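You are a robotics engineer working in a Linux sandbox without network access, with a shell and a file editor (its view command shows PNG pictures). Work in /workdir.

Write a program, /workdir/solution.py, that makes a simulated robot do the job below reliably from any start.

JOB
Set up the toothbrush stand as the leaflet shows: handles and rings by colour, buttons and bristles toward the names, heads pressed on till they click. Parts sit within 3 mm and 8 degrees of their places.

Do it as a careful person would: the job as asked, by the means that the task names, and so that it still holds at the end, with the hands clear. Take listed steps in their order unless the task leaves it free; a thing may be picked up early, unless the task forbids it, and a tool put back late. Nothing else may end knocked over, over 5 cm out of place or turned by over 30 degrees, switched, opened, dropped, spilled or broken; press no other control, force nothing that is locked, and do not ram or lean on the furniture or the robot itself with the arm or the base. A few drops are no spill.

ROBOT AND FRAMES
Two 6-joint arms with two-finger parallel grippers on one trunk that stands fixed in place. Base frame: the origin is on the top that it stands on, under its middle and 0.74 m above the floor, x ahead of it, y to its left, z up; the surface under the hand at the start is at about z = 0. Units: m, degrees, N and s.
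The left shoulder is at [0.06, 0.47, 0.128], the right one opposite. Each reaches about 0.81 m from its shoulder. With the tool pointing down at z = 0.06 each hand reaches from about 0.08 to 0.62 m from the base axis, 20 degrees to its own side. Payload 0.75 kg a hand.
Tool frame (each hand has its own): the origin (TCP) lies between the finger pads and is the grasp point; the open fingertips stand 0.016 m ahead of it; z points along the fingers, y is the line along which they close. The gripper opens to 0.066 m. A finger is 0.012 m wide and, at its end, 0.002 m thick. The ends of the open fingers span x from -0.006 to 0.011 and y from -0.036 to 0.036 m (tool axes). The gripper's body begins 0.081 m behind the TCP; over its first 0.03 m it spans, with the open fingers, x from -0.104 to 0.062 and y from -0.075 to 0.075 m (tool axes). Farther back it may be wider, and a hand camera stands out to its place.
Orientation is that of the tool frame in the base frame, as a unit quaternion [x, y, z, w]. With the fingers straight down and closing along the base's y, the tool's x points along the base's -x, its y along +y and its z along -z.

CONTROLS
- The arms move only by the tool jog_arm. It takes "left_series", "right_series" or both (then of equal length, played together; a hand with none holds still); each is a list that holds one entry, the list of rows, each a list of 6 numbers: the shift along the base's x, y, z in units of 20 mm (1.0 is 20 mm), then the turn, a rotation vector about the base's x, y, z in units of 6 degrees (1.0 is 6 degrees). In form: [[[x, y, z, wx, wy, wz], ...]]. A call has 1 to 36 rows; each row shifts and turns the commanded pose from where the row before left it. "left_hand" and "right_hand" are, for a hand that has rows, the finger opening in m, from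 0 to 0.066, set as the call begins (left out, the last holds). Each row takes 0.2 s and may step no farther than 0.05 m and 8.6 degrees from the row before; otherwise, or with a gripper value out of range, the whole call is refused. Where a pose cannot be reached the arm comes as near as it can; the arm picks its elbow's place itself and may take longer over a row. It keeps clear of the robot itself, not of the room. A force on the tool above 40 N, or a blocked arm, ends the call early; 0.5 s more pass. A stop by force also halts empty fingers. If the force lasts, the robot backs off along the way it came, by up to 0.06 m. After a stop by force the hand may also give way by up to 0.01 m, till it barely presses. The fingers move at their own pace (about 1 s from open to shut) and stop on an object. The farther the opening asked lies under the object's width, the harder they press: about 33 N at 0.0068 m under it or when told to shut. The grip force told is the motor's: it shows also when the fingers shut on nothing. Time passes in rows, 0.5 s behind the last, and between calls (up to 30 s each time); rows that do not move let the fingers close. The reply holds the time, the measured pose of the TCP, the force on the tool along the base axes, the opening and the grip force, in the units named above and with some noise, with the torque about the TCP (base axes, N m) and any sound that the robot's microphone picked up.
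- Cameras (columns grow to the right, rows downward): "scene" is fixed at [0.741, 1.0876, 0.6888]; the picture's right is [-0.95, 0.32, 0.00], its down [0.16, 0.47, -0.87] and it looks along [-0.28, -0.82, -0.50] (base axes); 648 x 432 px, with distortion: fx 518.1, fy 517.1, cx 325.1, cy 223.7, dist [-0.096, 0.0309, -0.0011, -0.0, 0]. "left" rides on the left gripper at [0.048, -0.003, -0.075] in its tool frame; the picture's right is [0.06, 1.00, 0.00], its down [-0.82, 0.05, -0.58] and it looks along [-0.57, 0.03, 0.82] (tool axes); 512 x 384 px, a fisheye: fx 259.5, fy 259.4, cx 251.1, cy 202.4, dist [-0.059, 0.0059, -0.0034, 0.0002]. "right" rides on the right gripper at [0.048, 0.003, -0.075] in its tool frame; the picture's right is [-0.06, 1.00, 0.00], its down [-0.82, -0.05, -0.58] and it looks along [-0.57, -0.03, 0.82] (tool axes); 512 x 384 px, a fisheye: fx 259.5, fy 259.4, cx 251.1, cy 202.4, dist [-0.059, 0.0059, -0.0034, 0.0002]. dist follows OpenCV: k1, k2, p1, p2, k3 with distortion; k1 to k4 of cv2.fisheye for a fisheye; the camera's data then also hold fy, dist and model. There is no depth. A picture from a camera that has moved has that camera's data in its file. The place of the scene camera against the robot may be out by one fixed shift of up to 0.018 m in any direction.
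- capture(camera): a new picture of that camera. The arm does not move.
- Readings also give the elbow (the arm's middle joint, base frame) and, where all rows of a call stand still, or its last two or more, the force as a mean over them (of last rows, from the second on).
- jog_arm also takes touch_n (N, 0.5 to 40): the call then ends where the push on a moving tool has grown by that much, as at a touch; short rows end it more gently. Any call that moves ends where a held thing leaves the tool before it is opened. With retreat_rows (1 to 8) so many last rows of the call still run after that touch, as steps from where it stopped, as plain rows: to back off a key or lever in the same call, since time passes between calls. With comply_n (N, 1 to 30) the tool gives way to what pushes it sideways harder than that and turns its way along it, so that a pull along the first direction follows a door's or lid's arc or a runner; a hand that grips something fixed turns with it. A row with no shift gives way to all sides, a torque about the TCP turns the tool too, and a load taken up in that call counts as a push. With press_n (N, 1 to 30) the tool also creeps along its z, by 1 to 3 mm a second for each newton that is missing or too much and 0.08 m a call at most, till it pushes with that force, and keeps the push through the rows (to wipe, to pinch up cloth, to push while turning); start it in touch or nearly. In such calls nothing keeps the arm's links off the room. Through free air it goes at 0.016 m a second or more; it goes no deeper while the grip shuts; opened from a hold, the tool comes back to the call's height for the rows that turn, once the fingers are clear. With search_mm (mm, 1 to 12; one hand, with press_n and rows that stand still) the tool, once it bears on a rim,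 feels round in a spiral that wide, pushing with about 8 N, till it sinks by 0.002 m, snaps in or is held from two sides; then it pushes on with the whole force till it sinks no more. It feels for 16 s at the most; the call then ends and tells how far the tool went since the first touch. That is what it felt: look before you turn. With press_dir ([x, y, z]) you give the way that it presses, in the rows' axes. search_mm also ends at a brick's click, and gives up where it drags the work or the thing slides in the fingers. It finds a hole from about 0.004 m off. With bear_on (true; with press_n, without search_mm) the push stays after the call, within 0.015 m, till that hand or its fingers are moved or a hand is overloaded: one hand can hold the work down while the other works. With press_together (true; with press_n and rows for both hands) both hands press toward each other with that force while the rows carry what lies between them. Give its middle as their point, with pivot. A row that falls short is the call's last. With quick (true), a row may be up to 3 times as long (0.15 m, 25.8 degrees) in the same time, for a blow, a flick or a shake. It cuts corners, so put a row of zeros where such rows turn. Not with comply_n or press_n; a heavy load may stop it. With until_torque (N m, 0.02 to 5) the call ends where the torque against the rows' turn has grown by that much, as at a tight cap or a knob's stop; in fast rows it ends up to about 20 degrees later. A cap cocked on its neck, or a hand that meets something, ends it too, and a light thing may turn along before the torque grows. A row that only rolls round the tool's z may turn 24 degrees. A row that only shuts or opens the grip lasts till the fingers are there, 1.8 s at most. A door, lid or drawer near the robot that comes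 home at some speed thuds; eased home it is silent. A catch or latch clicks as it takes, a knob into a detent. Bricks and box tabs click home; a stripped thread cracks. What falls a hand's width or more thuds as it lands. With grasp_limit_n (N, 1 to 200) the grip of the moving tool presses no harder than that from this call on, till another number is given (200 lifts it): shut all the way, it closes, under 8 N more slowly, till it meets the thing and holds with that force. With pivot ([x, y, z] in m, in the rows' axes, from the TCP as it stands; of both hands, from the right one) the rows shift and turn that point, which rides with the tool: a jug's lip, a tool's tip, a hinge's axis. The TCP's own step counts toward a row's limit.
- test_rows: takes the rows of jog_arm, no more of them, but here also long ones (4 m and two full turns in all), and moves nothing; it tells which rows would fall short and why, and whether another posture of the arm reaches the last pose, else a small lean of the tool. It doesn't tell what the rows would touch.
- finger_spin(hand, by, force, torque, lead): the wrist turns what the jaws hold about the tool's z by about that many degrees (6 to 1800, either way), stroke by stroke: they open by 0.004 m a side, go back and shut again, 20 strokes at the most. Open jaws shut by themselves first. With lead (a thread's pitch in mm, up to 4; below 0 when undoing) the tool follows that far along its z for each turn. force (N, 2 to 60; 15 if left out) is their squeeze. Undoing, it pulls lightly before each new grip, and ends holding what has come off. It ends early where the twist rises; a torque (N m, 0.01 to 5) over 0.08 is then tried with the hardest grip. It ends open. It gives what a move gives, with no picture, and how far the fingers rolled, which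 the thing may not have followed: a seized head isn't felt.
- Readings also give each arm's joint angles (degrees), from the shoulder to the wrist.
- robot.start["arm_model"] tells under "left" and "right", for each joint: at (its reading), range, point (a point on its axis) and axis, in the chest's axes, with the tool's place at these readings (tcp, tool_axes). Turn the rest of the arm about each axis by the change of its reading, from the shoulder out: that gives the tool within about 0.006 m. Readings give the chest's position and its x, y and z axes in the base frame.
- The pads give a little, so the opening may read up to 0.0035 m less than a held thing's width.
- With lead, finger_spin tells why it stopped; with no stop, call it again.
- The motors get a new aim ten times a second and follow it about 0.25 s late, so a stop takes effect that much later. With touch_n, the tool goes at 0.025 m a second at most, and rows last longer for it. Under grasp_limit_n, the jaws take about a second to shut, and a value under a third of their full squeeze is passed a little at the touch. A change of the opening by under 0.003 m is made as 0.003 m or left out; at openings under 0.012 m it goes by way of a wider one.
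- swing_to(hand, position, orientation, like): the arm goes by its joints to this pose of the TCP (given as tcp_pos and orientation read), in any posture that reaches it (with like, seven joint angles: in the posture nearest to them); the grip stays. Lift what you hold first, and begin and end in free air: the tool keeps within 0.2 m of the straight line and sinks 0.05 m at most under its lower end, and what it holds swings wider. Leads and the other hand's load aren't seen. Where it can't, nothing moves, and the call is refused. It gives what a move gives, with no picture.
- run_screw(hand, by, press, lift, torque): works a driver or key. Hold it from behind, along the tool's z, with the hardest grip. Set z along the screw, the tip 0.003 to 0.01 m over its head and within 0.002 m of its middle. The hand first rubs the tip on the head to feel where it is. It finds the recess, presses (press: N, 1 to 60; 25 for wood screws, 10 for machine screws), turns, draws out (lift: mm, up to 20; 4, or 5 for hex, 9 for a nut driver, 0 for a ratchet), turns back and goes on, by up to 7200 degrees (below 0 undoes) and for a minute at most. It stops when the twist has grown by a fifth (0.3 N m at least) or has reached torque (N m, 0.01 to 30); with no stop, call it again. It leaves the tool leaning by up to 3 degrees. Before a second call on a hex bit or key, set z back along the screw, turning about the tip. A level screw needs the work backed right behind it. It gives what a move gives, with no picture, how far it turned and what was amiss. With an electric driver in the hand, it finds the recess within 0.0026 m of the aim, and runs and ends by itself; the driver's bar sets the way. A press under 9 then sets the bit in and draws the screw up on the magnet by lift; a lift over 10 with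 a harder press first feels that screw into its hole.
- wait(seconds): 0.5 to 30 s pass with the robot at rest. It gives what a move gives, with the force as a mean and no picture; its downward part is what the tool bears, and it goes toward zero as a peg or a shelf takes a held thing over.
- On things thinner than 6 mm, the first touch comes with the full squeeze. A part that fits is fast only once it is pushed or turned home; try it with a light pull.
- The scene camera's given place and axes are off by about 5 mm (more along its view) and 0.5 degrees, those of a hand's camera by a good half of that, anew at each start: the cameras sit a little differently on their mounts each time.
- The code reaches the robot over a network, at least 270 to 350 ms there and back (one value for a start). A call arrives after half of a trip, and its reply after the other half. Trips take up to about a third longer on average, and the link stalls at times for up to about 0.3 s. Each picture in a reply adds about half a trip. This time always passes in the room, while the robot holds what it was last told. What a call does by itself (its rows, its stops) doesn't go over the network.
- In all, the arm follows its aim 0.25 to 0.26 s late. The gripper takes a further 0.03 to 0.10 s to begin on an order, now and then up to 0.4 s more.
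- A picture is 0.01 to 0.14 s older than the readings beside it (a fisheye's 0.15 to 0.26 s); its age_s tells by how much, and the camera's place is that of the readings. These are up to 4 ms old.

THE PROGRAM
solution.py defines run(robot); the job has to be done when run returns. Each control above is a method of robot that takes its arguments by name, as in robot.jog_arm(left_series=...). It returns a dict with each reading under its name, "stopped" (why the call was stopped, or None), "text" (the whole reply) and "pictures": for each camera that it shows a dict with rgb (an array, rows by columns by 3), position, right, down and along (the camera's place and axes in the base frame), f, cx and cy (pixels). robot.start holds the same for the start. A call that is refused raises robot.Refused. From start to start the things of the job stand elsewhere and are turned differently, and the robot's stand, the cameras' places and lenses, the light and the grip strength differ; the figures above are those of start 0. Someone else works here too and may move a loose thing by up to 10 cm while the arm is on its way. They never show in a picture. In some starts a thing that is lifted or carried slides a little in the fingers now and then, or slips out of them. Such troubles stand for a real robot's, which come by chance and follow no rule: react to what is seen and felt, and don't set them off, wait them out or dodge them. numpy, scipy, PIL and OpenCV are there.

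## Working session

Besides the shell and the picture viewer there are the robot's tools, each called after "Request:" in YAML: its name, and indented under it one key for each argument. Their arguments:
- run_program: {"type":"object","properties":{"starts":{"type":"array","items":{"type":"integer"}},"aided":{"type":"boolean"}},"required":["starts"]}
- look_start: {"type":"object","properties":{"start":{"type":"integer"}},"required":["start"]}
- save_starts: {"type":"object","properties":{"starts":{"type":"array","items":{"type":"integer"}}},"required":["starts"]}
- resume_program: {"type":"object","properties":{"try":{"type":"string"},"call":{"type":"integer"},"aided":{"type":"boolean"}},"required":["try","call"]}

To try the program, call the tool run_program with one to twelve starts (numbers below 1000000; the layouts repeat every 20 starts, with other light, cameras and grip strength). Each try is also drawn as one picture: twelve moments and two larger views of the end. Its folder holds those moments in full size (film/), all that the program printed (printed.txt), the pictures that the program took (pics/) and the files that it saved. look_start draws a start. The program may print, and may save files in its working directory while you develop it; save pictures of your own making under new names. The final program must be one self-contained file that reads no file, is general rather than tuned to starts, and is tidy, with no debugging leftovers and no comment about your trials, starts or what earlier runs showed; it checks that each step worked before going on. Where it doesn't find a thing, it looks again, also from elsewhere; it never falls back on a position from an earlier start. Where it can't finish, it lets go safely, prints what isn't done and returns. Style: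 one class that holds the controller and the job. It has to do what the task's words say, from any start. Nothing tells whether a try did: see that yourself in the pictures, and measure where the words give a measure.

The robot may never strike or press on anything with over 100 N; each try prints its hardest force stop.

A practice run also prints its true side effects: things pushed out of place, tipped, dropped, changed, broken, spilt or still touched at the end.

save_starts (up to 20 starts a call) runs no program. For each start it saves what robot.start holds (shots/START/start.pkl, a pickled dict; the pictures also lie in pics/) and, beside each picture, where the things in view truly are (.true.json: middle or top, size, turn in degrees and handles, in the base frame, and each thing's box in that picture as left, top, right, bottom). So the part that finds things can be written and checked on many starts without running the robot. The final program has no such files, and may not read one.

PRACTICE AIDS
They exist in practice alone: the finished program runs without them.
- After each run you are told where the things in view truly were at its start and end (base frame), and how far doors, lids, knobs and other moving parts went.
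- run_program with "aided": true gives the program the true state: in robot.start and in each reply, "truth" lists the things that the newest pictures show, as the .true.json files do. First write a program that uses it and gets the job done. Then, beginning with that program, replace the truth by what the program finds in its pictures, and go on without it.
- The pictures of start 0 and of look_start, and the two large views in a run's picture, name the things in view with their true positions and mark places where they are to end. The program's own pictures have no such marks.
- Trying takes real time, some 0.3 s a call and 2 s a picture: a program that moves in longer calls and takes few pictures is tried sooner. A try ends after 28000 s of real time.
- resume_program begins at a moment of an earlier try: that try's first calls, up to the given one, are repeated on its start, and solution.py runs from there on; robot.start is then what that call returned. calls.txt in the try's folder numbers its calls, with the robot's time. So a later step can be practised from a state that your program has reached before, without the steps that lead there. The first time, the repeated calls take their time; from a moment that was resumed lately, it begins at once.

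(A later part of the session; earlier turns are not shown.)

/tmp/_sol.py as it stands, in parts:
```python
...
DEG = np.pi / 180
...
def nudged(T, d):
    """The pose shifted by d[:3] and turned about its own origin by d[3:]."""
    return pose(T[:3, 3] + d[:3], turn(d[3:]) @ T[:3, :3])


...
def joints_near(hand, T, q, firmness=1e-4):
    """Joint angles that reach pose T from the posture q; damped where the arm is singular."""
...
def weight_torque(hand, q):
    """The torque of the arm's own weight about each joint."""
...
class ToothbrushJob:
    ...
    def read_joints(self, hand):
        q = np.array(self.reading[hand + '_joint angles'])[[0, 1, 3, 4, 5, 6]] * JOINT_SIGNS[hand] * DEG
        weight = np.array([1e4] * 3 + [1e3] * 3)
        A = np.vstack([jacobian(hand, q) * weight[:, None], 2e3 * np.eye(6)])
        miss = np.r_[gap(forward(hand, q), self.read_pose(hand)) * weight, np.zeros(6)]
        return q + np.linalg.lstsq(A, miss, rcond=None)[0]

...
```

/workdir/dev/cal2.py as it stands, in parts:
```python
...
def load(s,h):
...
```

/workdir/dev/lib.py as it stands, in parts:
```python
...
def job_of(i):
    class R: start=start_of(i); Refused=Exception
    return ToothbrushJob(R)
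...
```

View /tmp/handle.png

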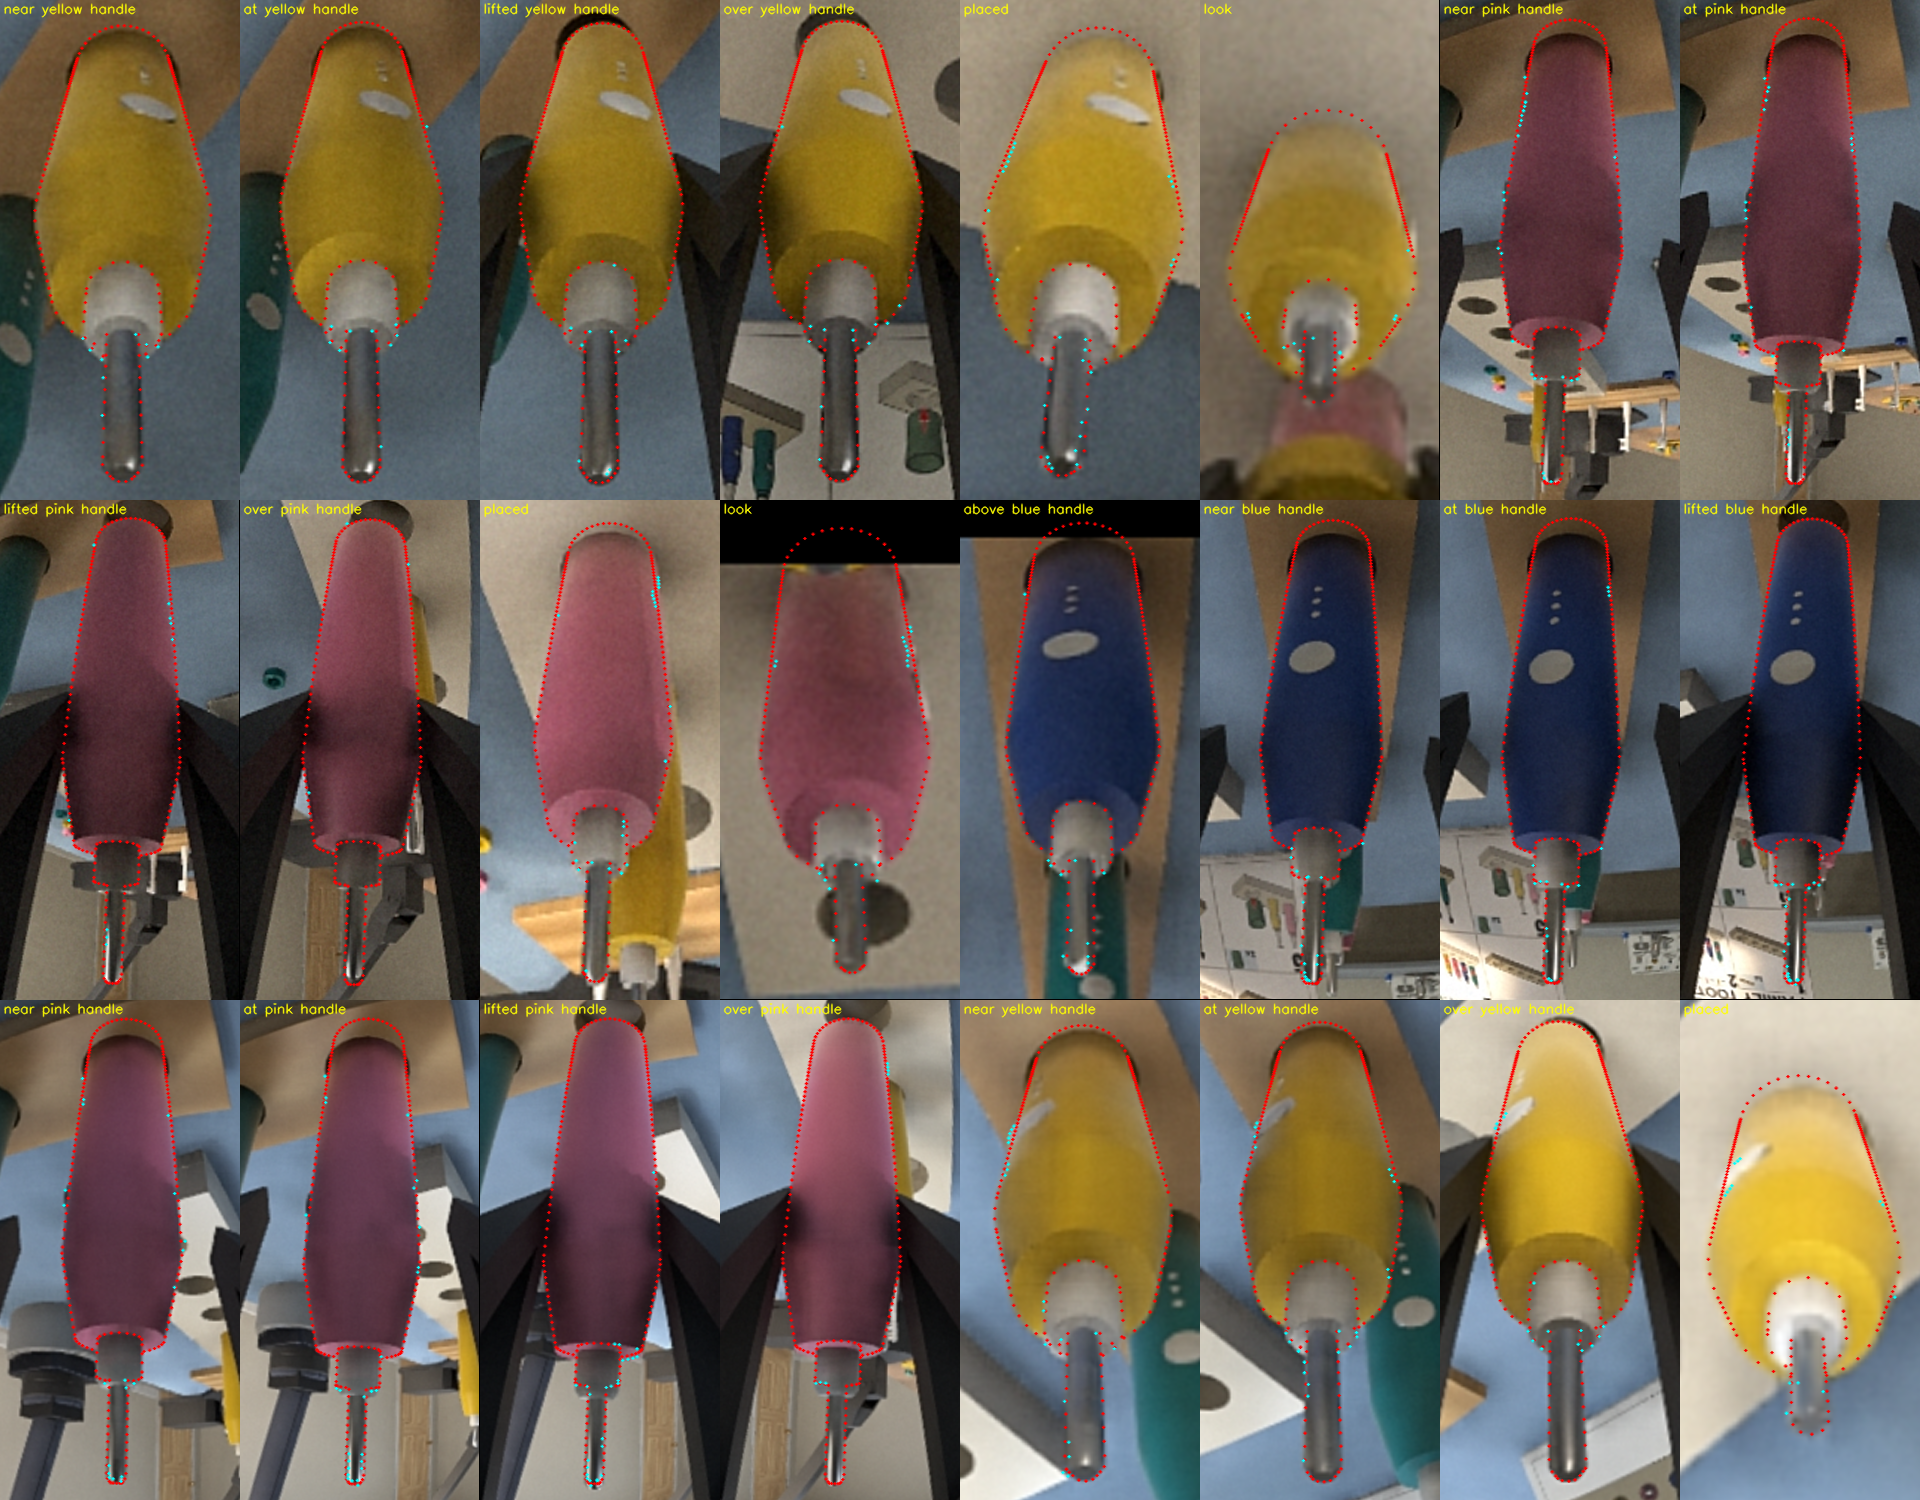

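View /tmp/head.png

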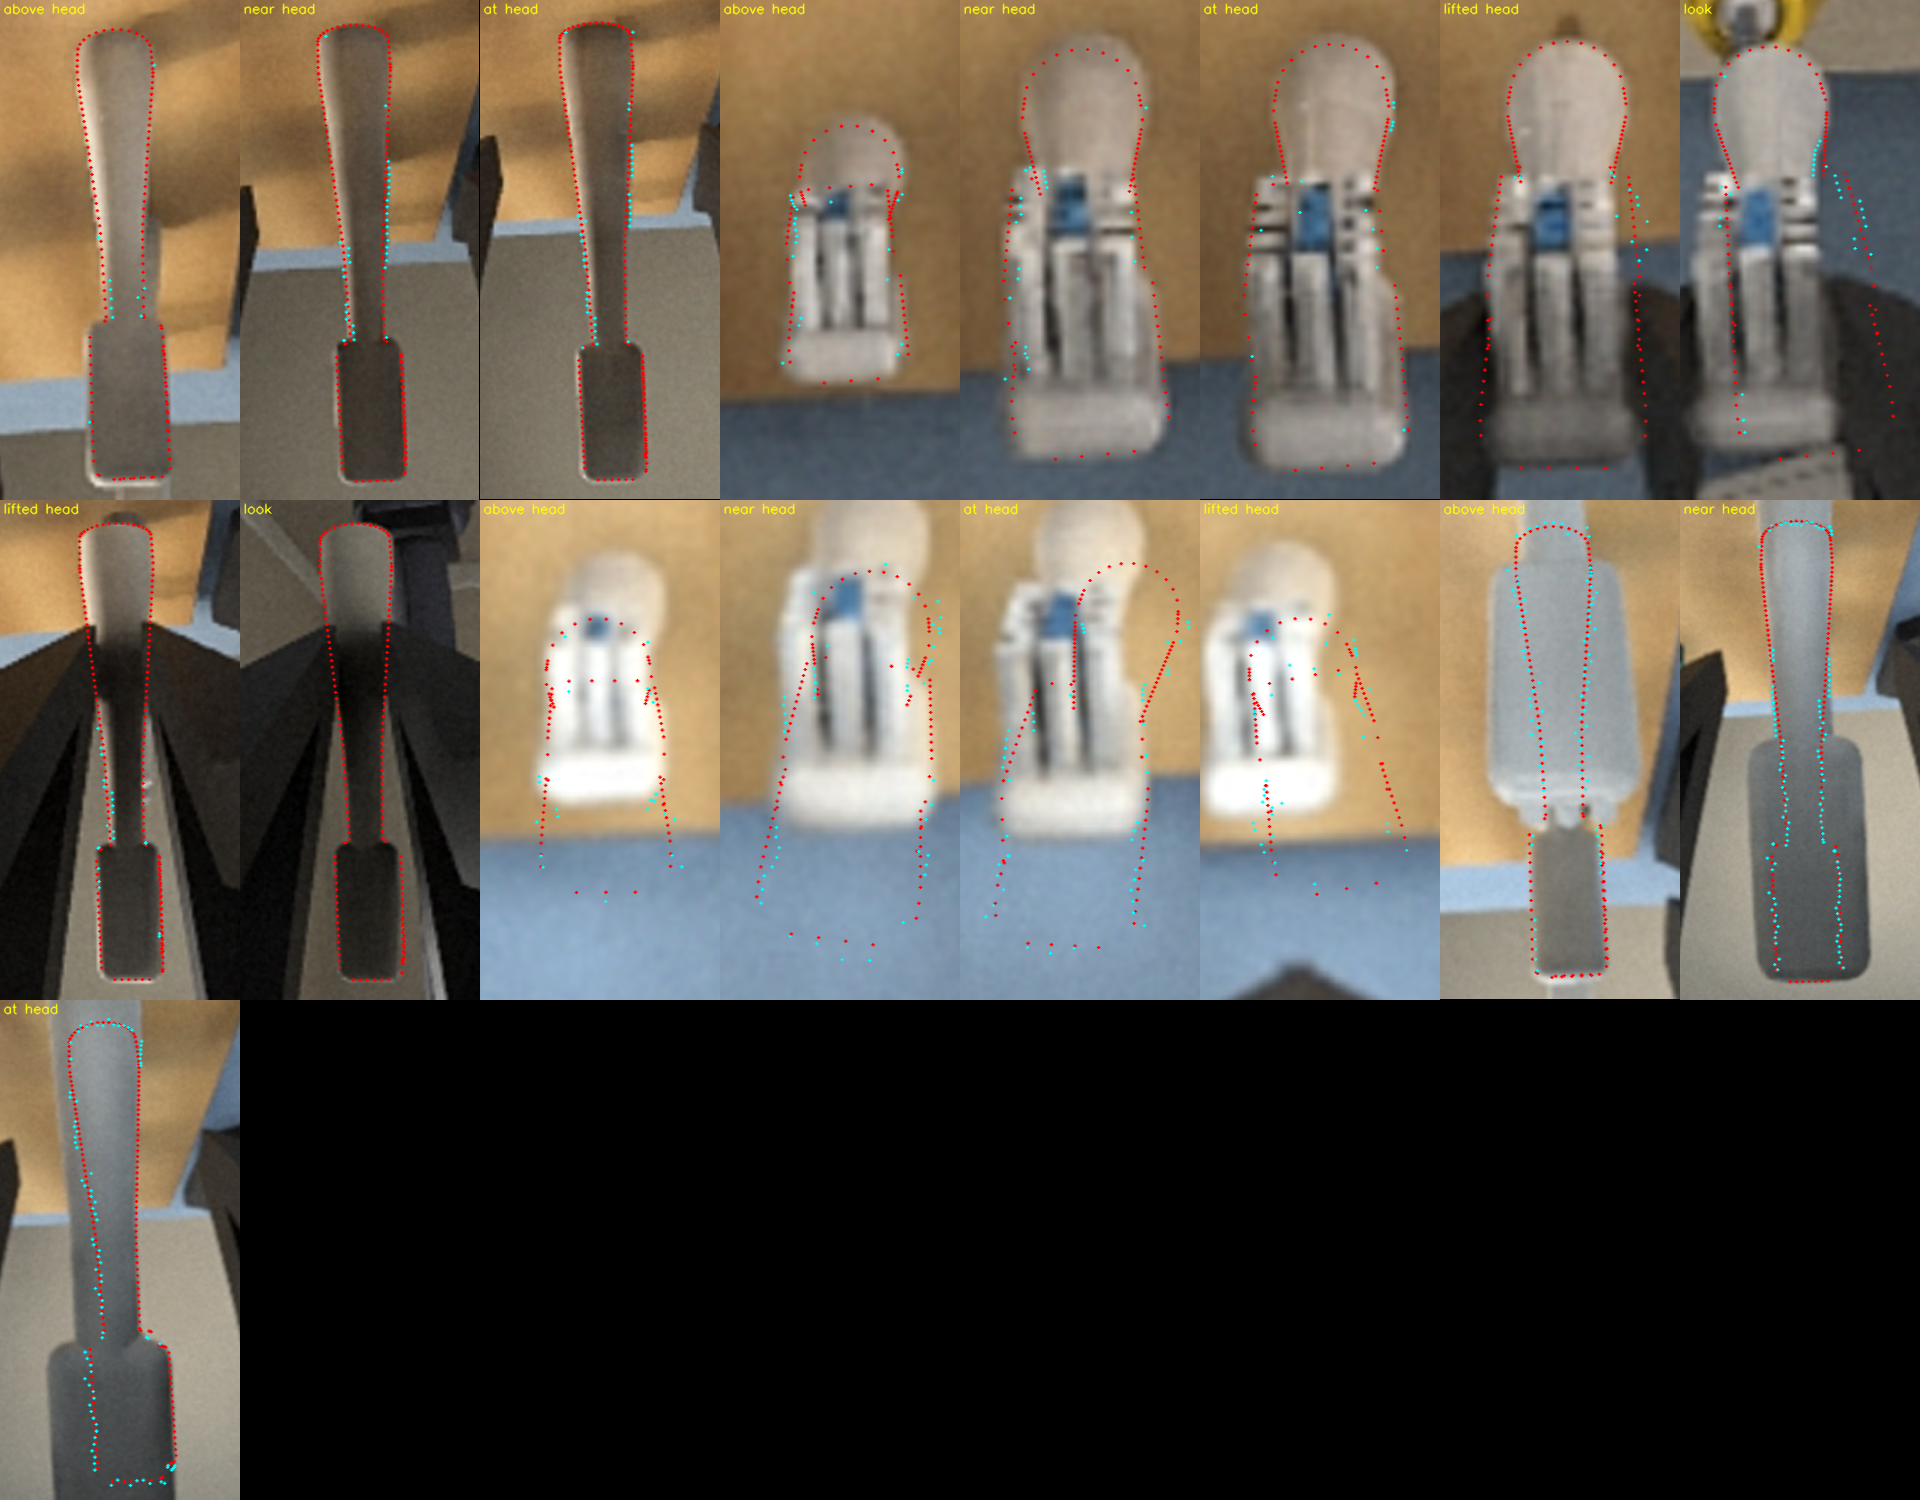

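```bash
cd /workdir && cat > /tmp/a.py <<'E'
exec(open('/workdir/dev/lib.py').read())
np.set_printoptions(precision=2,suppress=True,linewidth=200,formatter={'float':lambda x:'%6.2f'%x})
def history(run,st,h):
    D=pickle.load(open(f'/workdir/runs/{run}/log.pkl','rb')); job=job_of(st)
    S={s['n']:s for s in D['states'] if s['h']==h}; n0=min(S); aim=S[n0]['aim']; out=[]
    for n,(name,kw,r,tag) in enumerate(D['log'],1):
        if n<n0 or name!='jog_arm' or h+'_series' not in kw: continue
        if n>n0:
            for row in kw[h+'_series'][0]: aim=nudged(aim,np.array(row)*([.02]*3+[6*DEG]*3))
        if 'press_n' in kw: break
        job.reading=r; q=job.read_joints(h); out.append((n,q,joints_near(h,aim,q),len(kw[h+'_series'][0]),S[n]['what'] if n in S else ''))
    return out
if __name__=='__main__':
  for run,st,h,a,b in (('010_start8',8,'left',20,54),('010_start8',8,'right',133,155),('010_start8',8,'right',220,238)):
    H=history(run,st,h); print(run,h)
    for (n0,q0,c0,_,_),(n,q,c,k,w) in zip(H,H[1:]):
        if a<=n<=b: print('%3d %2d'%(n,k),'dcmd',((c-c0)/DEG)[:5],'dq',((q-q0)/DEG)[:5],'e',(c-q)/DEG,w)
    print(weight_torque(h,H[25][1]))
E
python3 /tmp/a.py
```

```text
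010_start8 left
 23  3 dcmd [  0.70  -1.00   0.14  -0.32  -0.40] dq [  0.23  -0.15   0.16  -0.39  -0.60] e [  0.82  -0.83   0.06  -0.95   0.02   1.20] 
 24  3 dcmd [ -0.55  -0.01  -0.01   0.39   0.39] dq [  0.00  -0.15   0.05   0.43   0.10] e [  0.27  -0.69  -0.00  -0.99   0.31   1.05] 
 25  3 dcmd [ -0.05   0.99  -0.97  -0.33   0.09] dq [ -0.09   0.01   0.01  -0.01  -0.00] e [  0.30   0.29  -0.98  -1.31   0.40   1.63] 
 26  3 dcmd [  0.56   0.13  -0.07  -0.18   0.09] dq [  0.09   0.29  -0.20  -0.42   0.52] e [  0.77   0.14  -0.85  -1.07  -0.02   0.98] 
 27  3 dcmd [ -0.56  -1.06   1.06   0.39  -0.64] dq [ -0.09  -0.30   0.19   0.39  -0.71] e [  0.30  -0.62   0.01  -1.08   0.05   0.70] settled
 29  6 dcmd [  0.00   0.00   0.00   0.00   0.00] dq [  0.00   0.00   0.00   0.00   0.00] e [  0.30  -0.62   0.01  -1.08   0.05   0.70] shut
 31  5 dcmd [  0.53  -0.22  -1.58  -0.31   1.52] dq [  0.20   0.02  -0.78  -0.29   1.41] e [  0.63  -0.87  -0.79  -1.10   0.16   1.07] lift 0.005
 32  5 dcmd [ -0.49  -0.40  -0.63   0.13   1.02] dq [  0.01  -0.34  -0.50   0.03   0.92] e [  0.13  -0.93  -0.92  -0.99   0.25   0.67] lift 0.01
 33  6 dcmd [  0.00  -0.75  -1.30  -0.00   2.03] dq [ -0.06  -0.86  -1.11   0.06   1.97] e [  0.20  -0.82  -1.10  -1.06   0.32   0.87] lift 0.02
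 34  9 dcmd [ -0.00  -1.29  -2.75  -0.01   4.02] dq [ -0.16  -1.03  -3.07  -0.00   4.40] e [  0.36  -1.08  -0.79  -1.06  -0.06   1.11] lift 0.04
 36 36 dcmd [-25.81  57.33 -94.71  -0.49  37.49] dq [-25.42  56.33 -93.79  -0.58  36.72] e [ -0.04  -0.09  -1.70  -0.97   0.71  -0.22] 
 37  6 dcmd [ -0.00   3.38   4.33   0.00  -7.09] dq [ -0.00   2.86   4.74  -0.02  -7.36] e [ -0.04   0.44  -2.11  -0.94   0.98  -0.22] 
 39  5 dcmd [ -0.33  -1.87   0.38   0.41  -0.72] dq [ -0.39   0.06  -0.86   0.52   0.02] e [  0.02  -1.49  -0.88  -1.05   0.24  -0.25] lower 0.033
 40  8 dcmd [  0.54  -0.66   2.87  -0.37  -1.93] dq [  0.00  -0.15   1.88  -0.28  -1.09] e [  0.55  -2.00   0.11  -1.14  -0.60  -0.17] lower 0.029
 41  5 dcmd [  0.05  -0.80   2.12   0.15  -1.68] dq [  0.08  -0.07   1.70  -0.03  -1.82] e [  0.52  -2.74   0.53  -0.96  -0.45   0.22] lower 0.026
 43  5 dcmd [ -0.54  -0.89   1.15   0.04  -0.42] dq [  0.05  -1.73   2.62  -0.07  -1.46] e [ -0.07  -1.90  -0.94  -0.84   0.58  -0.37] lower 0.024
 44  3 dcmd [ -0.09   2.56  -2.03   0.12   0.97] dq [ -0.05   0.95  -1.28   0.18   1.09] e [ -0.11  -0.29  -1.69  -0.91   0.47  -0.41] lower 0.023
 45  3 dcmd [ -0.04  -1.92   1.00  -0.19  -0.49] dq [ -0.08  -0.05   0.04  -0.09  -0.33] e [ -0.06  -2.16  -0.74  -1.01   0.30  -0.15] 
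 46  3 dcmd [  0.59  -0.14   0.11   0.13   0.01] dq [  0.01  -0.07   0.03  -0.01   0.22] e [  0.51  -2.23  -0.65  -0.87   0.09   0.51] 
 47  3 dcmd [  0.03  -0.07   0.08   0.03  -0.21] dq [  0.01  -0.37   0.32   0.01  -0.60] e [  0.53  -1.92  -0.89  -0.85   0.48   0.56] 
 48  3 dcmd [  0.02   2.08  -1.13   0.02   0.57] dq [ -0.02   0.34  -0.43  -0.01   0.51] e [  0.58  -0.18  -1.59  -0.83   0.54   0.51] 
 49  3 dcmd [  0.05  -1.80   1.00   0.03  -0.27] dq [  0.01  -0.58   1.20   0.13  -0.71] e [  0.61  -1.40  -1.79  -0.93   0.98  -0.07] hover
 51  5 dcmd [  0.05   1.94  -0.08  -0.24  -0.12] dq [  0.06   0.80  -0.48  -0.05   0.42] e [  0.61  -0.26  -1.39  -1.13   0.44  -0.09] lower 0.02
 52  3 dcmd [  0.00  -1.78   0.94   0.00  -0.75] dq [  0.04   0.09  -0.21  -0.10   0.09] e [  0.57  -2.13  -0.23  -1.03  -0.40   0.01] lower 0.017
 53  5 dcmd [ -0.56  -0.17   0.90   0.12  -0.73] dq [  0.04  -0.02   0.19   0.10  -0.40] e [ -0.02  -2.28   0.47  -1.01  -0.73   0.56] lower 0.014
[  0.00  10.12   4.32  -0.07   0.02  -0.00]
010_start8 right
133 23 dcmd [-19.36   9.98 -41.59   0.33  32.05] dq [-18.64  10.46 -42.46   0.22  32.26] e [ -0.24  -1.00  -0.56  -0.39   0.65  -0.15] 
135  4 dcmd [ -0.01  -0.55   0.92  -0.26  -0.24] dq [ -0.11  -0.61   1.00  -0.38  -0.31] e [ -0.14  -0.95  -0.63  -0.27   0.72  -0.15] 
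137  6 dcmd [  0.63   1.39   0.99   0.31  -1.04] dq [  0.07   0.04   1.45   0.06  -1.38] e [  0.43   0.41  -1.09  -0.02   1.05  -0.12] lower 0.044
138  5 dcmd [  0.04   0.14   0.23   0.15  -0.41] dq [  0.17   0.40   0.12   0.23   0.01] e [  0.29   0.14  -0.98  -0.10   0.64   0.22] lower 0.04
139  5 dcmd [ -0.68  -1.52   0.61  -0.19  -0.97] dq [ -0.13  -0.59   0.35   0.01  -0.94] e [ -0.25  -0.79  -0.73  -0.30   0.60  -0.23] lower 0.037
141  6 dcmd [ -0.01   1.59   0.58  -0.07  -0.38] dq [ -0.10   0.40   0.83  -0.11  -0.66] e [ -0.16   0.40  -0.98  -0.27   0.89   0.01] lower 0.035
142  3 dcmd [  0.64   0.04  -1.01   0.16   0.32] dq [  0.04   0.05  -0.03   0.14   0.00] e [  0.43   0.39  -1.95  -0.25   1.20   0.68] hover
144  6 dcmd [  0.06   0.10   1.87  -0.23  -1.26] dq [  0.06   0.23   0.51  -0.23  -0.63] e [  0.43   0.26  -0.58  -0.24   0.57   0.71] lower 0.028
145  8 dcmd [  0.00   0.21   1.25   0.11  -1.46] dq [ -0.00   0.20   1.10   0.02  -1.40] e [  0.44   0.27  -0.42  -0.15   0.51   0.20] lower 0.02
147  8 dcmd [ -0.02   0.21   1.06   0.01  -1.24] dq [ -0.01   0.10   1.50   0.06  -1.70] e [  0.43   0.37  -0.87  -0.20   0.96  -0.28] lower 0.013
148  5 dcmd [  0.00   0.10   0.44   0.00  -0.54] dq [ -0.01   0.12   0.39  -0.01  -0.52] e [  0.44   0.35  -0.81  -0.20   0.94  -0.28] lower 0.01
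150  5 dcmd [ -0.58   0.09   0.43   0.03  -0.53] dq [  0.01   0.19   0.24   0.01  -0.38] e [ -0.16   0.25  -0.62  -0.18   0.78   0.07] lower 0.007
151  6 dcmd [  0.00  -1.08   0.43   0.00  -0.54] dq [ -0.01  -0.03   0.76   0.11  -0.71] e [ -0.14  -0.79  -0.95  -0.29   0.95   0.27] lower 0.004
152  5 dcmd [  0.00   1.30   0.42  -0.11  -0.54] dq [  0.01   0.26   0.09  -0.21  -0.29] e [ -0.15   0.26  -0.62  -0.19   0.70   0.57] lower 0.001
153  6 dcmd [ -0.00   0.12   0.42   0.11  -0.54] dq [ -0.01   0.19   0.55   0.01  -0.70] e [ -0.14   0.19  -0.75  -0.09   0.86   0.06] lower -0.002
155  6 dcmd [  0.00  -0.00   0.00   0.00   0.00] dq [  0.02   0.01   0.07  -0.00  -0.14] e [ -0.16   0.17  -0.82  -0.09   1.00   0.06] opened
[  0.00   7.00   4.36  -0.03   0.11   0.00]
010_start8 right
221  5 dcmd [ -0.58  -1.46   2.98   0.33  -1.89] dq [ -0.07  -1.30   2.69   0.39  -1.80] e [ -0.59  -1.48   0.36   0.79  -0.11   0.34] 
223  7 dcmd [  0.64  -0.30   1.64  -0.19  -1.22] dq [  0.00  -0.49   1.71  -0.39  -0.99] e [  0.04  -1.29   0.29   0.99  -0.35   0.23] lower 0.036
224  6 dcmd [  0.08   1.22   0.85   0.37  -1.05] dq [  0.09   0.39   0.84   0.49  -1.08] e [  0.04  -0.46   0.30   0.87  -0.32  -0.31] lower 0.032
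225  3 dcmd [ -0.00  -1.40   0.70  -0.28  -0.58] dq [ -0.00  -0.61   0.91  -0.21  -0.77] e [  0.03  -1.26   0.09   0.80  -0.13  -0.36] lower 0.029
227  5 dcmd [ -0.58   1.06   0.28   0.01  -0.23] dq [ -0.06   0.01   0.47   0.11  -0.44] e [ -0.48  -0.21  -0.10   0.70   0.07  -0.28] lower 0.027
228  3 dcmd [  0.63   0.09   0.04  -0.11   0.00] dq [  0.00   0.04  -0.02  -0.19   0.17] e [  0.14  -0.15  -0.04   0.78  -0.09   0.26] lower 0.026
229  3 dcmd [  0.06   0.06   0.06   0.16  -0.17] dq [  0.10   0.04   0.21  -0.00  -0.26] e [  0.10  -0.13  -0.19   0.95  -0.00   0.24] 
230  3 dcmd [ -0.62   0.02  -0.95   0.09   0.28] dq [  0.01   0.05  -0.31   0.21   0.25] e [ -0.53  -0.16  -0.82   0.82   0.03  -0.27] 
231  3 dcmd [ -0.04  -1.01   0.89  -0.21  -0.33] dq [ -0.00  -0.03   0.02  -0.29   0.04] e [ -0.56  -1.14   0.05   0.90  -0.34  -0.29] 
232  3 dcmd [ -0.04  -0.00   0.14   0.24  -0.20] dq [  0.00   0.01  -0.01   0.00  -0.01] e [ -0.61  -1.15   0.19   1.14  -0.54  -0.31] 
233  3 dcmd [ -0.04  -0.01   0.14   0.16  -0.19] dq [ -0.02   0.00   0.26   0.39  -0.67] e [ -0.62  -1.16   0.07   0.92  -0.06  -0.25] hover
235  5 dcmd [ -0.01  -0.12   0.79  -0.33  -0.33] dq [ -0.10  -0.02   0.75  -0.01  -0.11] e [ -0.53  -1.25   0.11   0.60  -0.28   0.05] lower 0.022
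236  5 dcmd [  0.60  -0.05   0.64   0.00  -0.59] dq [  0.00  -0.15   0.63  -0.02  -0.52] e [  0.06  -1.15   0.13   0.62  -0.35  -0.45] lower 0.019
237  5 dcmd [  0.00  -0.04   0.63   0.00  -0.59] dq [ -0.01  -0.30   0.50  -0.02  -0.58] e [  0.07  -0.89   0.26   0.64  -0.36  -0.34] lower 0.016
[  0.00   7.00   4.36  -0.03   0.11   0.00]
```

```bash
cd /workdir && ls -la . src dev runs && cat src/10_base.py
```

```text
.:
total 96
drwxr-xr-x  8 agent agent  4096 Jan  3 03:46 .
drwxr-xr-x 22 root  root   4096 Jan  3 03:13 ..
drwxr-xr-x  2 agent agent  4096 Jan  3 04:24 dev
drwxr-xr-x  2 agent agent  4096 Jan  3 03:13 pics
drwxr-xr-x 14 agent agent  4096 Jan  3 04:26 runs
drwxr-xr-x 22 agent agent  4096 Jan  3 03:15 shots
-rw-r--r--  1 agent agent 57976 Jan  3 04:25 solution.py
drwxr-xr-x  2 agent agent  4096 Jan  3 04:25 src
drwxr-xr-x  3 agent agent  4096 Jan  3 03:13 start0

dev:
total 80
drwxr-xr-x 2 agent agent  4096 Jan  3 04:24 .
drwxr-xr-x 8 agent agent  4096 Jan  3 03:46 ..
-rw-r--r-- 1 agent agent  2458 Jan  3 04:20 aid.py
-rwxr-xr-x 1 agent agent   197 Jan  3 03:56 build.sh
-rw-r--r-- 1 agent agent   677 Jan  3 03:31 cal1.py
-rw-r--r-- 1 agent agent  2589 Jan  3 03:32 cal2.py
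-rw-r--r-- 1 agent agent 11217 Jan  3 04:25 exp1.py
-rw-r--r-- 1 agent agent  2981 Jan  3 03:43 fing.py
-rw-r--r-- 1 agent agent  3016 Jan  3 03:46 g13.py
-rw-r--r-- 1 agent agent  4446 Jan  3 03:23 geo.py
-rw-r--r-- 1 agent agent   686 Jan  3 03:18 kin0.py
-rw-r--r-- 1 agent agent  3408 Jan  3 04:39 lib.py
-rw-r--r-- 1 agent agent  1834 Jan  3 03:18 lib0.py
-rw-r--r-- 1 agent agent  1058 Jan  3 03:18 mont.py
-rw-r--r-- 1 agent agent   529 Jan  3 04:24 shots.py
-rw-r--r-- 1 agent agent  1364 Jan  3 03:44 srv.py
-rw-r--r-- 1 agent agent  4019 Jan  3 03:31 standfit.py

runs:
total 56
drwxr-xr-x 14 agent agent 4096 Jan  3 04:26 .
drwxr-xr-x  8 agent agent 4096 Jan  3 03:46 ..
drwxr-xr-x  4 agent agent 4096 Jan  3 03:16 002_start8
drwxr-xr-x  4 agent agent 4096 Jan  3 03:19 003_start13
drwxr-xr-x  4 agent agent 4096 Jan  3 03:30 004_start10
drwxr-xr-x  4 agent agent 4096 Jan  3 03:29 004_start11
drwxr-xr-x  4 agent agent 4096 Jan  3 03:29 004_start17
drwxr-xr-x  3 agent agent 4096 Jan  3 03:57 005_start11
drwxr-xr-x  4 agent agent 4096 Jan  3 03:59 006_start11
drwxr-xr-x  3 agent agent 4096 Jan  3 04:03 007_start11
drwxr-xr-x  3 agent agent 4096 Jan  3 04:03 008_start11
drwxr-xr-x  4 agent agent 4096 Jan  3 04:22 009_start11
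drwxr-xr-x  4 agent agent 4096 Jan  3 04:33 010_start31
drwxr-xr-x  4 agent agent 4096 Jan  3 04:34 010_start8

src:
total 56
drwxr-xr-x 2 agent agent  4096 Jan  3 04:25 .
drwxr-xr-x 8 agent agent  4096 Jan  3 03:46 ..
-rw-r--r-- 1 agent agent  8088 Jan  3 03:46 10_base.py
-rw-r--r-- 1 agent agent 11532 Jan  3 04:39 20_shapes.py
-rw-r--r-- 1 agent agent 16281 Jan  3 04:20 30_filter.py
-rw-r--r-- 1 agent agent  9808 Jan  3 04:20 50_motion.py
"""Sets up the family toothbrush stand: handles, rings, heads and cup, in the leaflet's order."""
from types import SimpleNamespace as Record

import cv2
import numpy as np
from scipy import ndimage
from scipy.spatial.transform import Rotation

DEG = np.pi / 180
UP = np.array([0.0, 0.0, 1.0])
HANDS = ('left', 'right')


class Setback(Exception):
    """A step did not work out and may be tried anew."""


# ---------------------------------------------------------------- poses

def unit(v):
    return v / np.maximum(np.linalg.norm(v, axis=-1, keepdims=True), 1e-12)


def turn(w):
    """Rotation matrix of a rotation vector."""
    return cv2.Rodrigues(np.asarray(w, float))[0]


def turn_of(R):
    """Rotation vector of a rotation matrix."""
    return Rotation.from_matrix(R).as_rotvec()


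def about(axis, angle):
    """Rotation matrices about a coordinate axis, for one angle or many."""
    angle = np.asarray(angle, float)
    i, j = (axis + 1) % 3, (axis + 2) % 3
    R = np.zeros(angle.shape + (3, 3))
    R[..., axis, axis] = 1
    R[..., i, i] = R[..., j, j] = np.cos(angle)
    R[..., j, i] = np.sin(angle)
    R[..., i, j] = -R[..., j, i]
    return R


def pose(p=(0, 0, 0), R=np.eye(3)):
    """Homogeneous matrices of places and rotations."""
    p, R = np.asarray(p, float), np.asarray(R, float)
    T = np.zeros(np.broadcast_shapes(p.shape[:-1], R.shape[:-2]) + (4, 4))
    T[..., :3, :3], T[..., :3, 3], T[..., 3, 3] = R, p, 1
    return T


def inverse(T):
    R = np.swapaxes(T[..., :3, :3], -1, -2)
    return pose(-(R @ T[..., :3, 3:])[..., 0], R)


def carry(T, points):
    return np.asarray(points, float) @ np.swapaxes(T[..., :3, :3], -1, -2) + (
        T[..., None, :3, 3] if T.ndim > 2 else T[:3, 3])


def shifted(T, d):
    T = T.copy()
    T[..., :3, 3] += d
    return T


def nudged(T, d):
    """The pose shifted by d[:3] and turned about its own origin by d[3:]."""
    return pose(T[:3, 3] + d[:3], turn(d[3:]) @ T[:3, :3])


def gap(A, B):
    """The nudge that takes pose A to pose B."""
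    return np.r_[B[:3, 3] - A[:3, 3], turn_of(B[:3, :3] @ A[:3, :3].T)]


def upright(p, yaw=0.0):
    return pose(p, about(2, yaw))


def yaw_of(T):
    return np.arctan2(T[1, 0] - T[0, 1], T[0, 0] + T[1, 1])


def tilt_of(T):
    return np.arccos(np.clip(T[2, 2], -1, 1))


def wrap(a):
    return (a + np.pi) % (2 * np.pi) - np.pi


def hand_axes(heading, pitch):
    """Tool axes with the fingers down, leant by pitch toward heading; the camera looks that way."""
    return about(2, heading) @ about(1, np.pi - np.asarray(pitch))


# ---------------------------------------------------------------- the arms

SHOULDER = {'left': np.array([0.06, 0.47, 0.128]), 'right': np.array([0.06, -0.47, 0.128])}
JOINT_SIGNS = {'left': np.array([-1, 1, 1, -1, 1, -1]), 'right': np.ones(6)}
JOINT_RANGE = np.array([[-175, -104, 2, -175, -105, -175], [175, 70, 178, 175, 126, 175]]) * DEG
UPPER_ARM = np.array([0.05955, 0.0, 0.3])
FOREARM = 0.3
WRIST = 0.1998


def chain(hand, q):
    """Tool pose, elbow, wrist and the six joint axes at joint angles q (one set or many)."""
    q = np.asarray(q, float)
    waist = about(2, q[..., 0])
    elbow = SHOULDER[hand] + waist @ about(1, q[..., 1]) @ UPPER_ARM
    forearm = waist @ about(1, q[..., 1] + q[..., 2])
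    wrist = elbow + FOREARM * forearm[..., 2]
    rolled = forearm @ about(2, q[..., 3])
    R = rolled @ about(1, q[..., 4]) @ about(2, q[..., 5])
    axes = np.stack([waist[..., 2], waist[..., 1], waist[..., 1],
                     forearm[..., 2], rolled[..., 1], R[..., 2]], -2)
    return pose(wrist + WRIST * R[..., 2], R), elbow, wrist, axes


def forward(hand, q):
    return chain(hand, q)[0]


def jacobian(hand, q):
    T, elbow, wrist, axes = chain(hand, q)
    pivots = np.array([SHOULDER[hand], SHOULDER[hand], elbow, wrist, wrist, wrist])
    return np.vstack([np.cross(axes, T[:3, 3] - pivots).T, axes.T])


def backward(hand, T, bend=1):
    """Joint angles for tool poses, with the wrist bent to the given side; NaN beyond reach."""
    w = T[..., :3, 3] - WRIST * T[..., :3, 2] - SHOULDER[hand]
    upper, offset = np.linalg.norm(UPPER_ARM), np.arctan2(UPPER_ARM[0], UPPER_ARM[2])
    d = np.linalg.norm(w, axis=-1)
    d = np.where((d < upper + FOREARM) & (d > 0.02), d, np.nan)
    waist = np.arctan2(w[..., 1], w[..., 0])
    shoulder = (np.arctan2(np.hypot(w[..., 0], w[..., 1]), w[..., 2]) - offset
                - np.arccos((upper ** 2 + d * d - FOREARM ** 2) / (2 * upper * d)))
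    elbow = offset + np.pi - np.arccos((upper ** 2 + FOREARM ** 2 - d * d) / (2 * upper * FOREARM))
    M = np.swapaxes(about(2, waist) @ about(1, shoulder + elbow), -1, -2) @ T[..., :3, :3]
    return np.stack([waist, shoulder, elbow,
                     np.arctan2(bend * M[..., 1, 2], bend * M[..., 0, 2]),
                     bend * np.arccos(np.clip(M[..., 2, 2], -1, 1)),
                     np.arctan2(bend * M[..., 2, 1], -bend * M[..., 2, 0])], -1)


def joints_near(hand, T, q, firmness=1e-4):
    """Joint angles that reach pose T from the posture q; damped where the arm is singular."""
    weight = np.array([1, 1, 1, 0.15, 0.15, 0.15])
    for _ in range(5):
        J = jacobian(hand, q) * weight[:, None]
        miss = gap(forward(hand, q), T) * weight
        q = q + np.linalg.solve(J.T @ J + firmness ** 2 * np.eye(6), J.T @ miss)
    return q


def weight_torque(hand, q):
    """The torque of the arm's own weight about each joint."""
    T, elbow, wrist, axes = chain(hand, q)
    base = SHOULDER[hand]
    masses = np.array([0.79, 0.32, 0.41, 0.115, 0.9])
    centres = np.array([base + 0.65 * (elbow - base), elbow + 0.35 * (wrist - elbow),
                        elbow + 0.85 * (wrist - elbow), wrist + 0.045 * T[:3, 2],
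                        wrist + T[:3, :3] @ [-0.012, 0, 0.085]])
    borne = np.triu(np.ones((6, 5)), -1) * masses
    pivots = np.array([base, base, elbow, wrist, wrist, wrist])
    moments = borne @ centres - borne.sum(1)[:, None] * pivots
    return (axes * np.cross(moments, -9.81 * UP)).sum(1)


# ---------------------------------------------------------------- cameras

def pixels(view, X):
    """Pixels of points given in the camera's axes."""
    X = np.asarray(X, float)
    k = view.dist
    if view.fisheye:
        r = np.maximum(np.hypot(X[..., 0], X[..., 1]), 1e-12)
        t = np.minimum(np.arctan2(r, X[..., 2]), 1.5)
        s = t * t
        m = X[..., :2] * (t * (1 + s * (k[0] + s * (k[1] + s * (k[2] + s * k[3])))) / r)[..., None]
    else:
        m = np.clip(X[..., :2] / np.maximum(X[..., 2:], 1e-3), -1.5, 1.5)
        x, y = m[..., 0], m[..., 1]
        s = x * x + y * y
        m = m * (1 + s * (k[0] + s * (k[1] + s * k[4])))[..., None] + np.stack(
            [2 * k[2] * x * y + k[3] * (s + 2 * x * x), k[2] * (s + 2 * y * y) + 2 * k[3] * x * y], -1)
    return m * view.focal + view.centre


def project(view, points):
    return pixels(view, carry(inverse(view.T), points))


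def rays(view, uv):
    """Directions, in base axes, in which these pixels look."""
    goal = (np.asarray(uv, float) - view.centre) / view.focal
    m = goal.copy()
    for _ in range(8):
        t = np.maximum(np.linalg.norm(m, axis=-1, keepdims=True), 1e-9)
        X = np.concatenate([m * np.sin(t) / t, np.cos(t)] if view.fisheye else [m, np.ones_like(t)], -1)
        m += goal - (pixels(view, X) - view.centre) / view.focal
    return unit(X) @ view.T[:3, :3].T


def on_level(view, uv, z):
    """Where the rays of these pixels meet the level z."""
    d, eye = rays(view, uv), view.T[:3, 3]
    return eye + d * ((z - eye[2]) / np.minimum(d[..., 2], -1e-3))[..., None]


def sample(image, uv):
    """Bilinear samples of an image at pixels of any array shape; zero outside."""
    flat = np.asarray(uv, np.float32).reshape(-1, 2)
    grid = np.zeros((-(-max(len(flat), 1) // 512) * 512, 2), np.float32)
    grid[:len(flat)] = flat
    found = cv2.remap(image, grid.reshape(-1, 512, 2), None, cv2.INTER_LINEAR)
    return found.reshape((len(grid),) + image.shape[2:])[:len(flat)].reshape(np.shape(uv)[:-1] + image.shape[2:])
```

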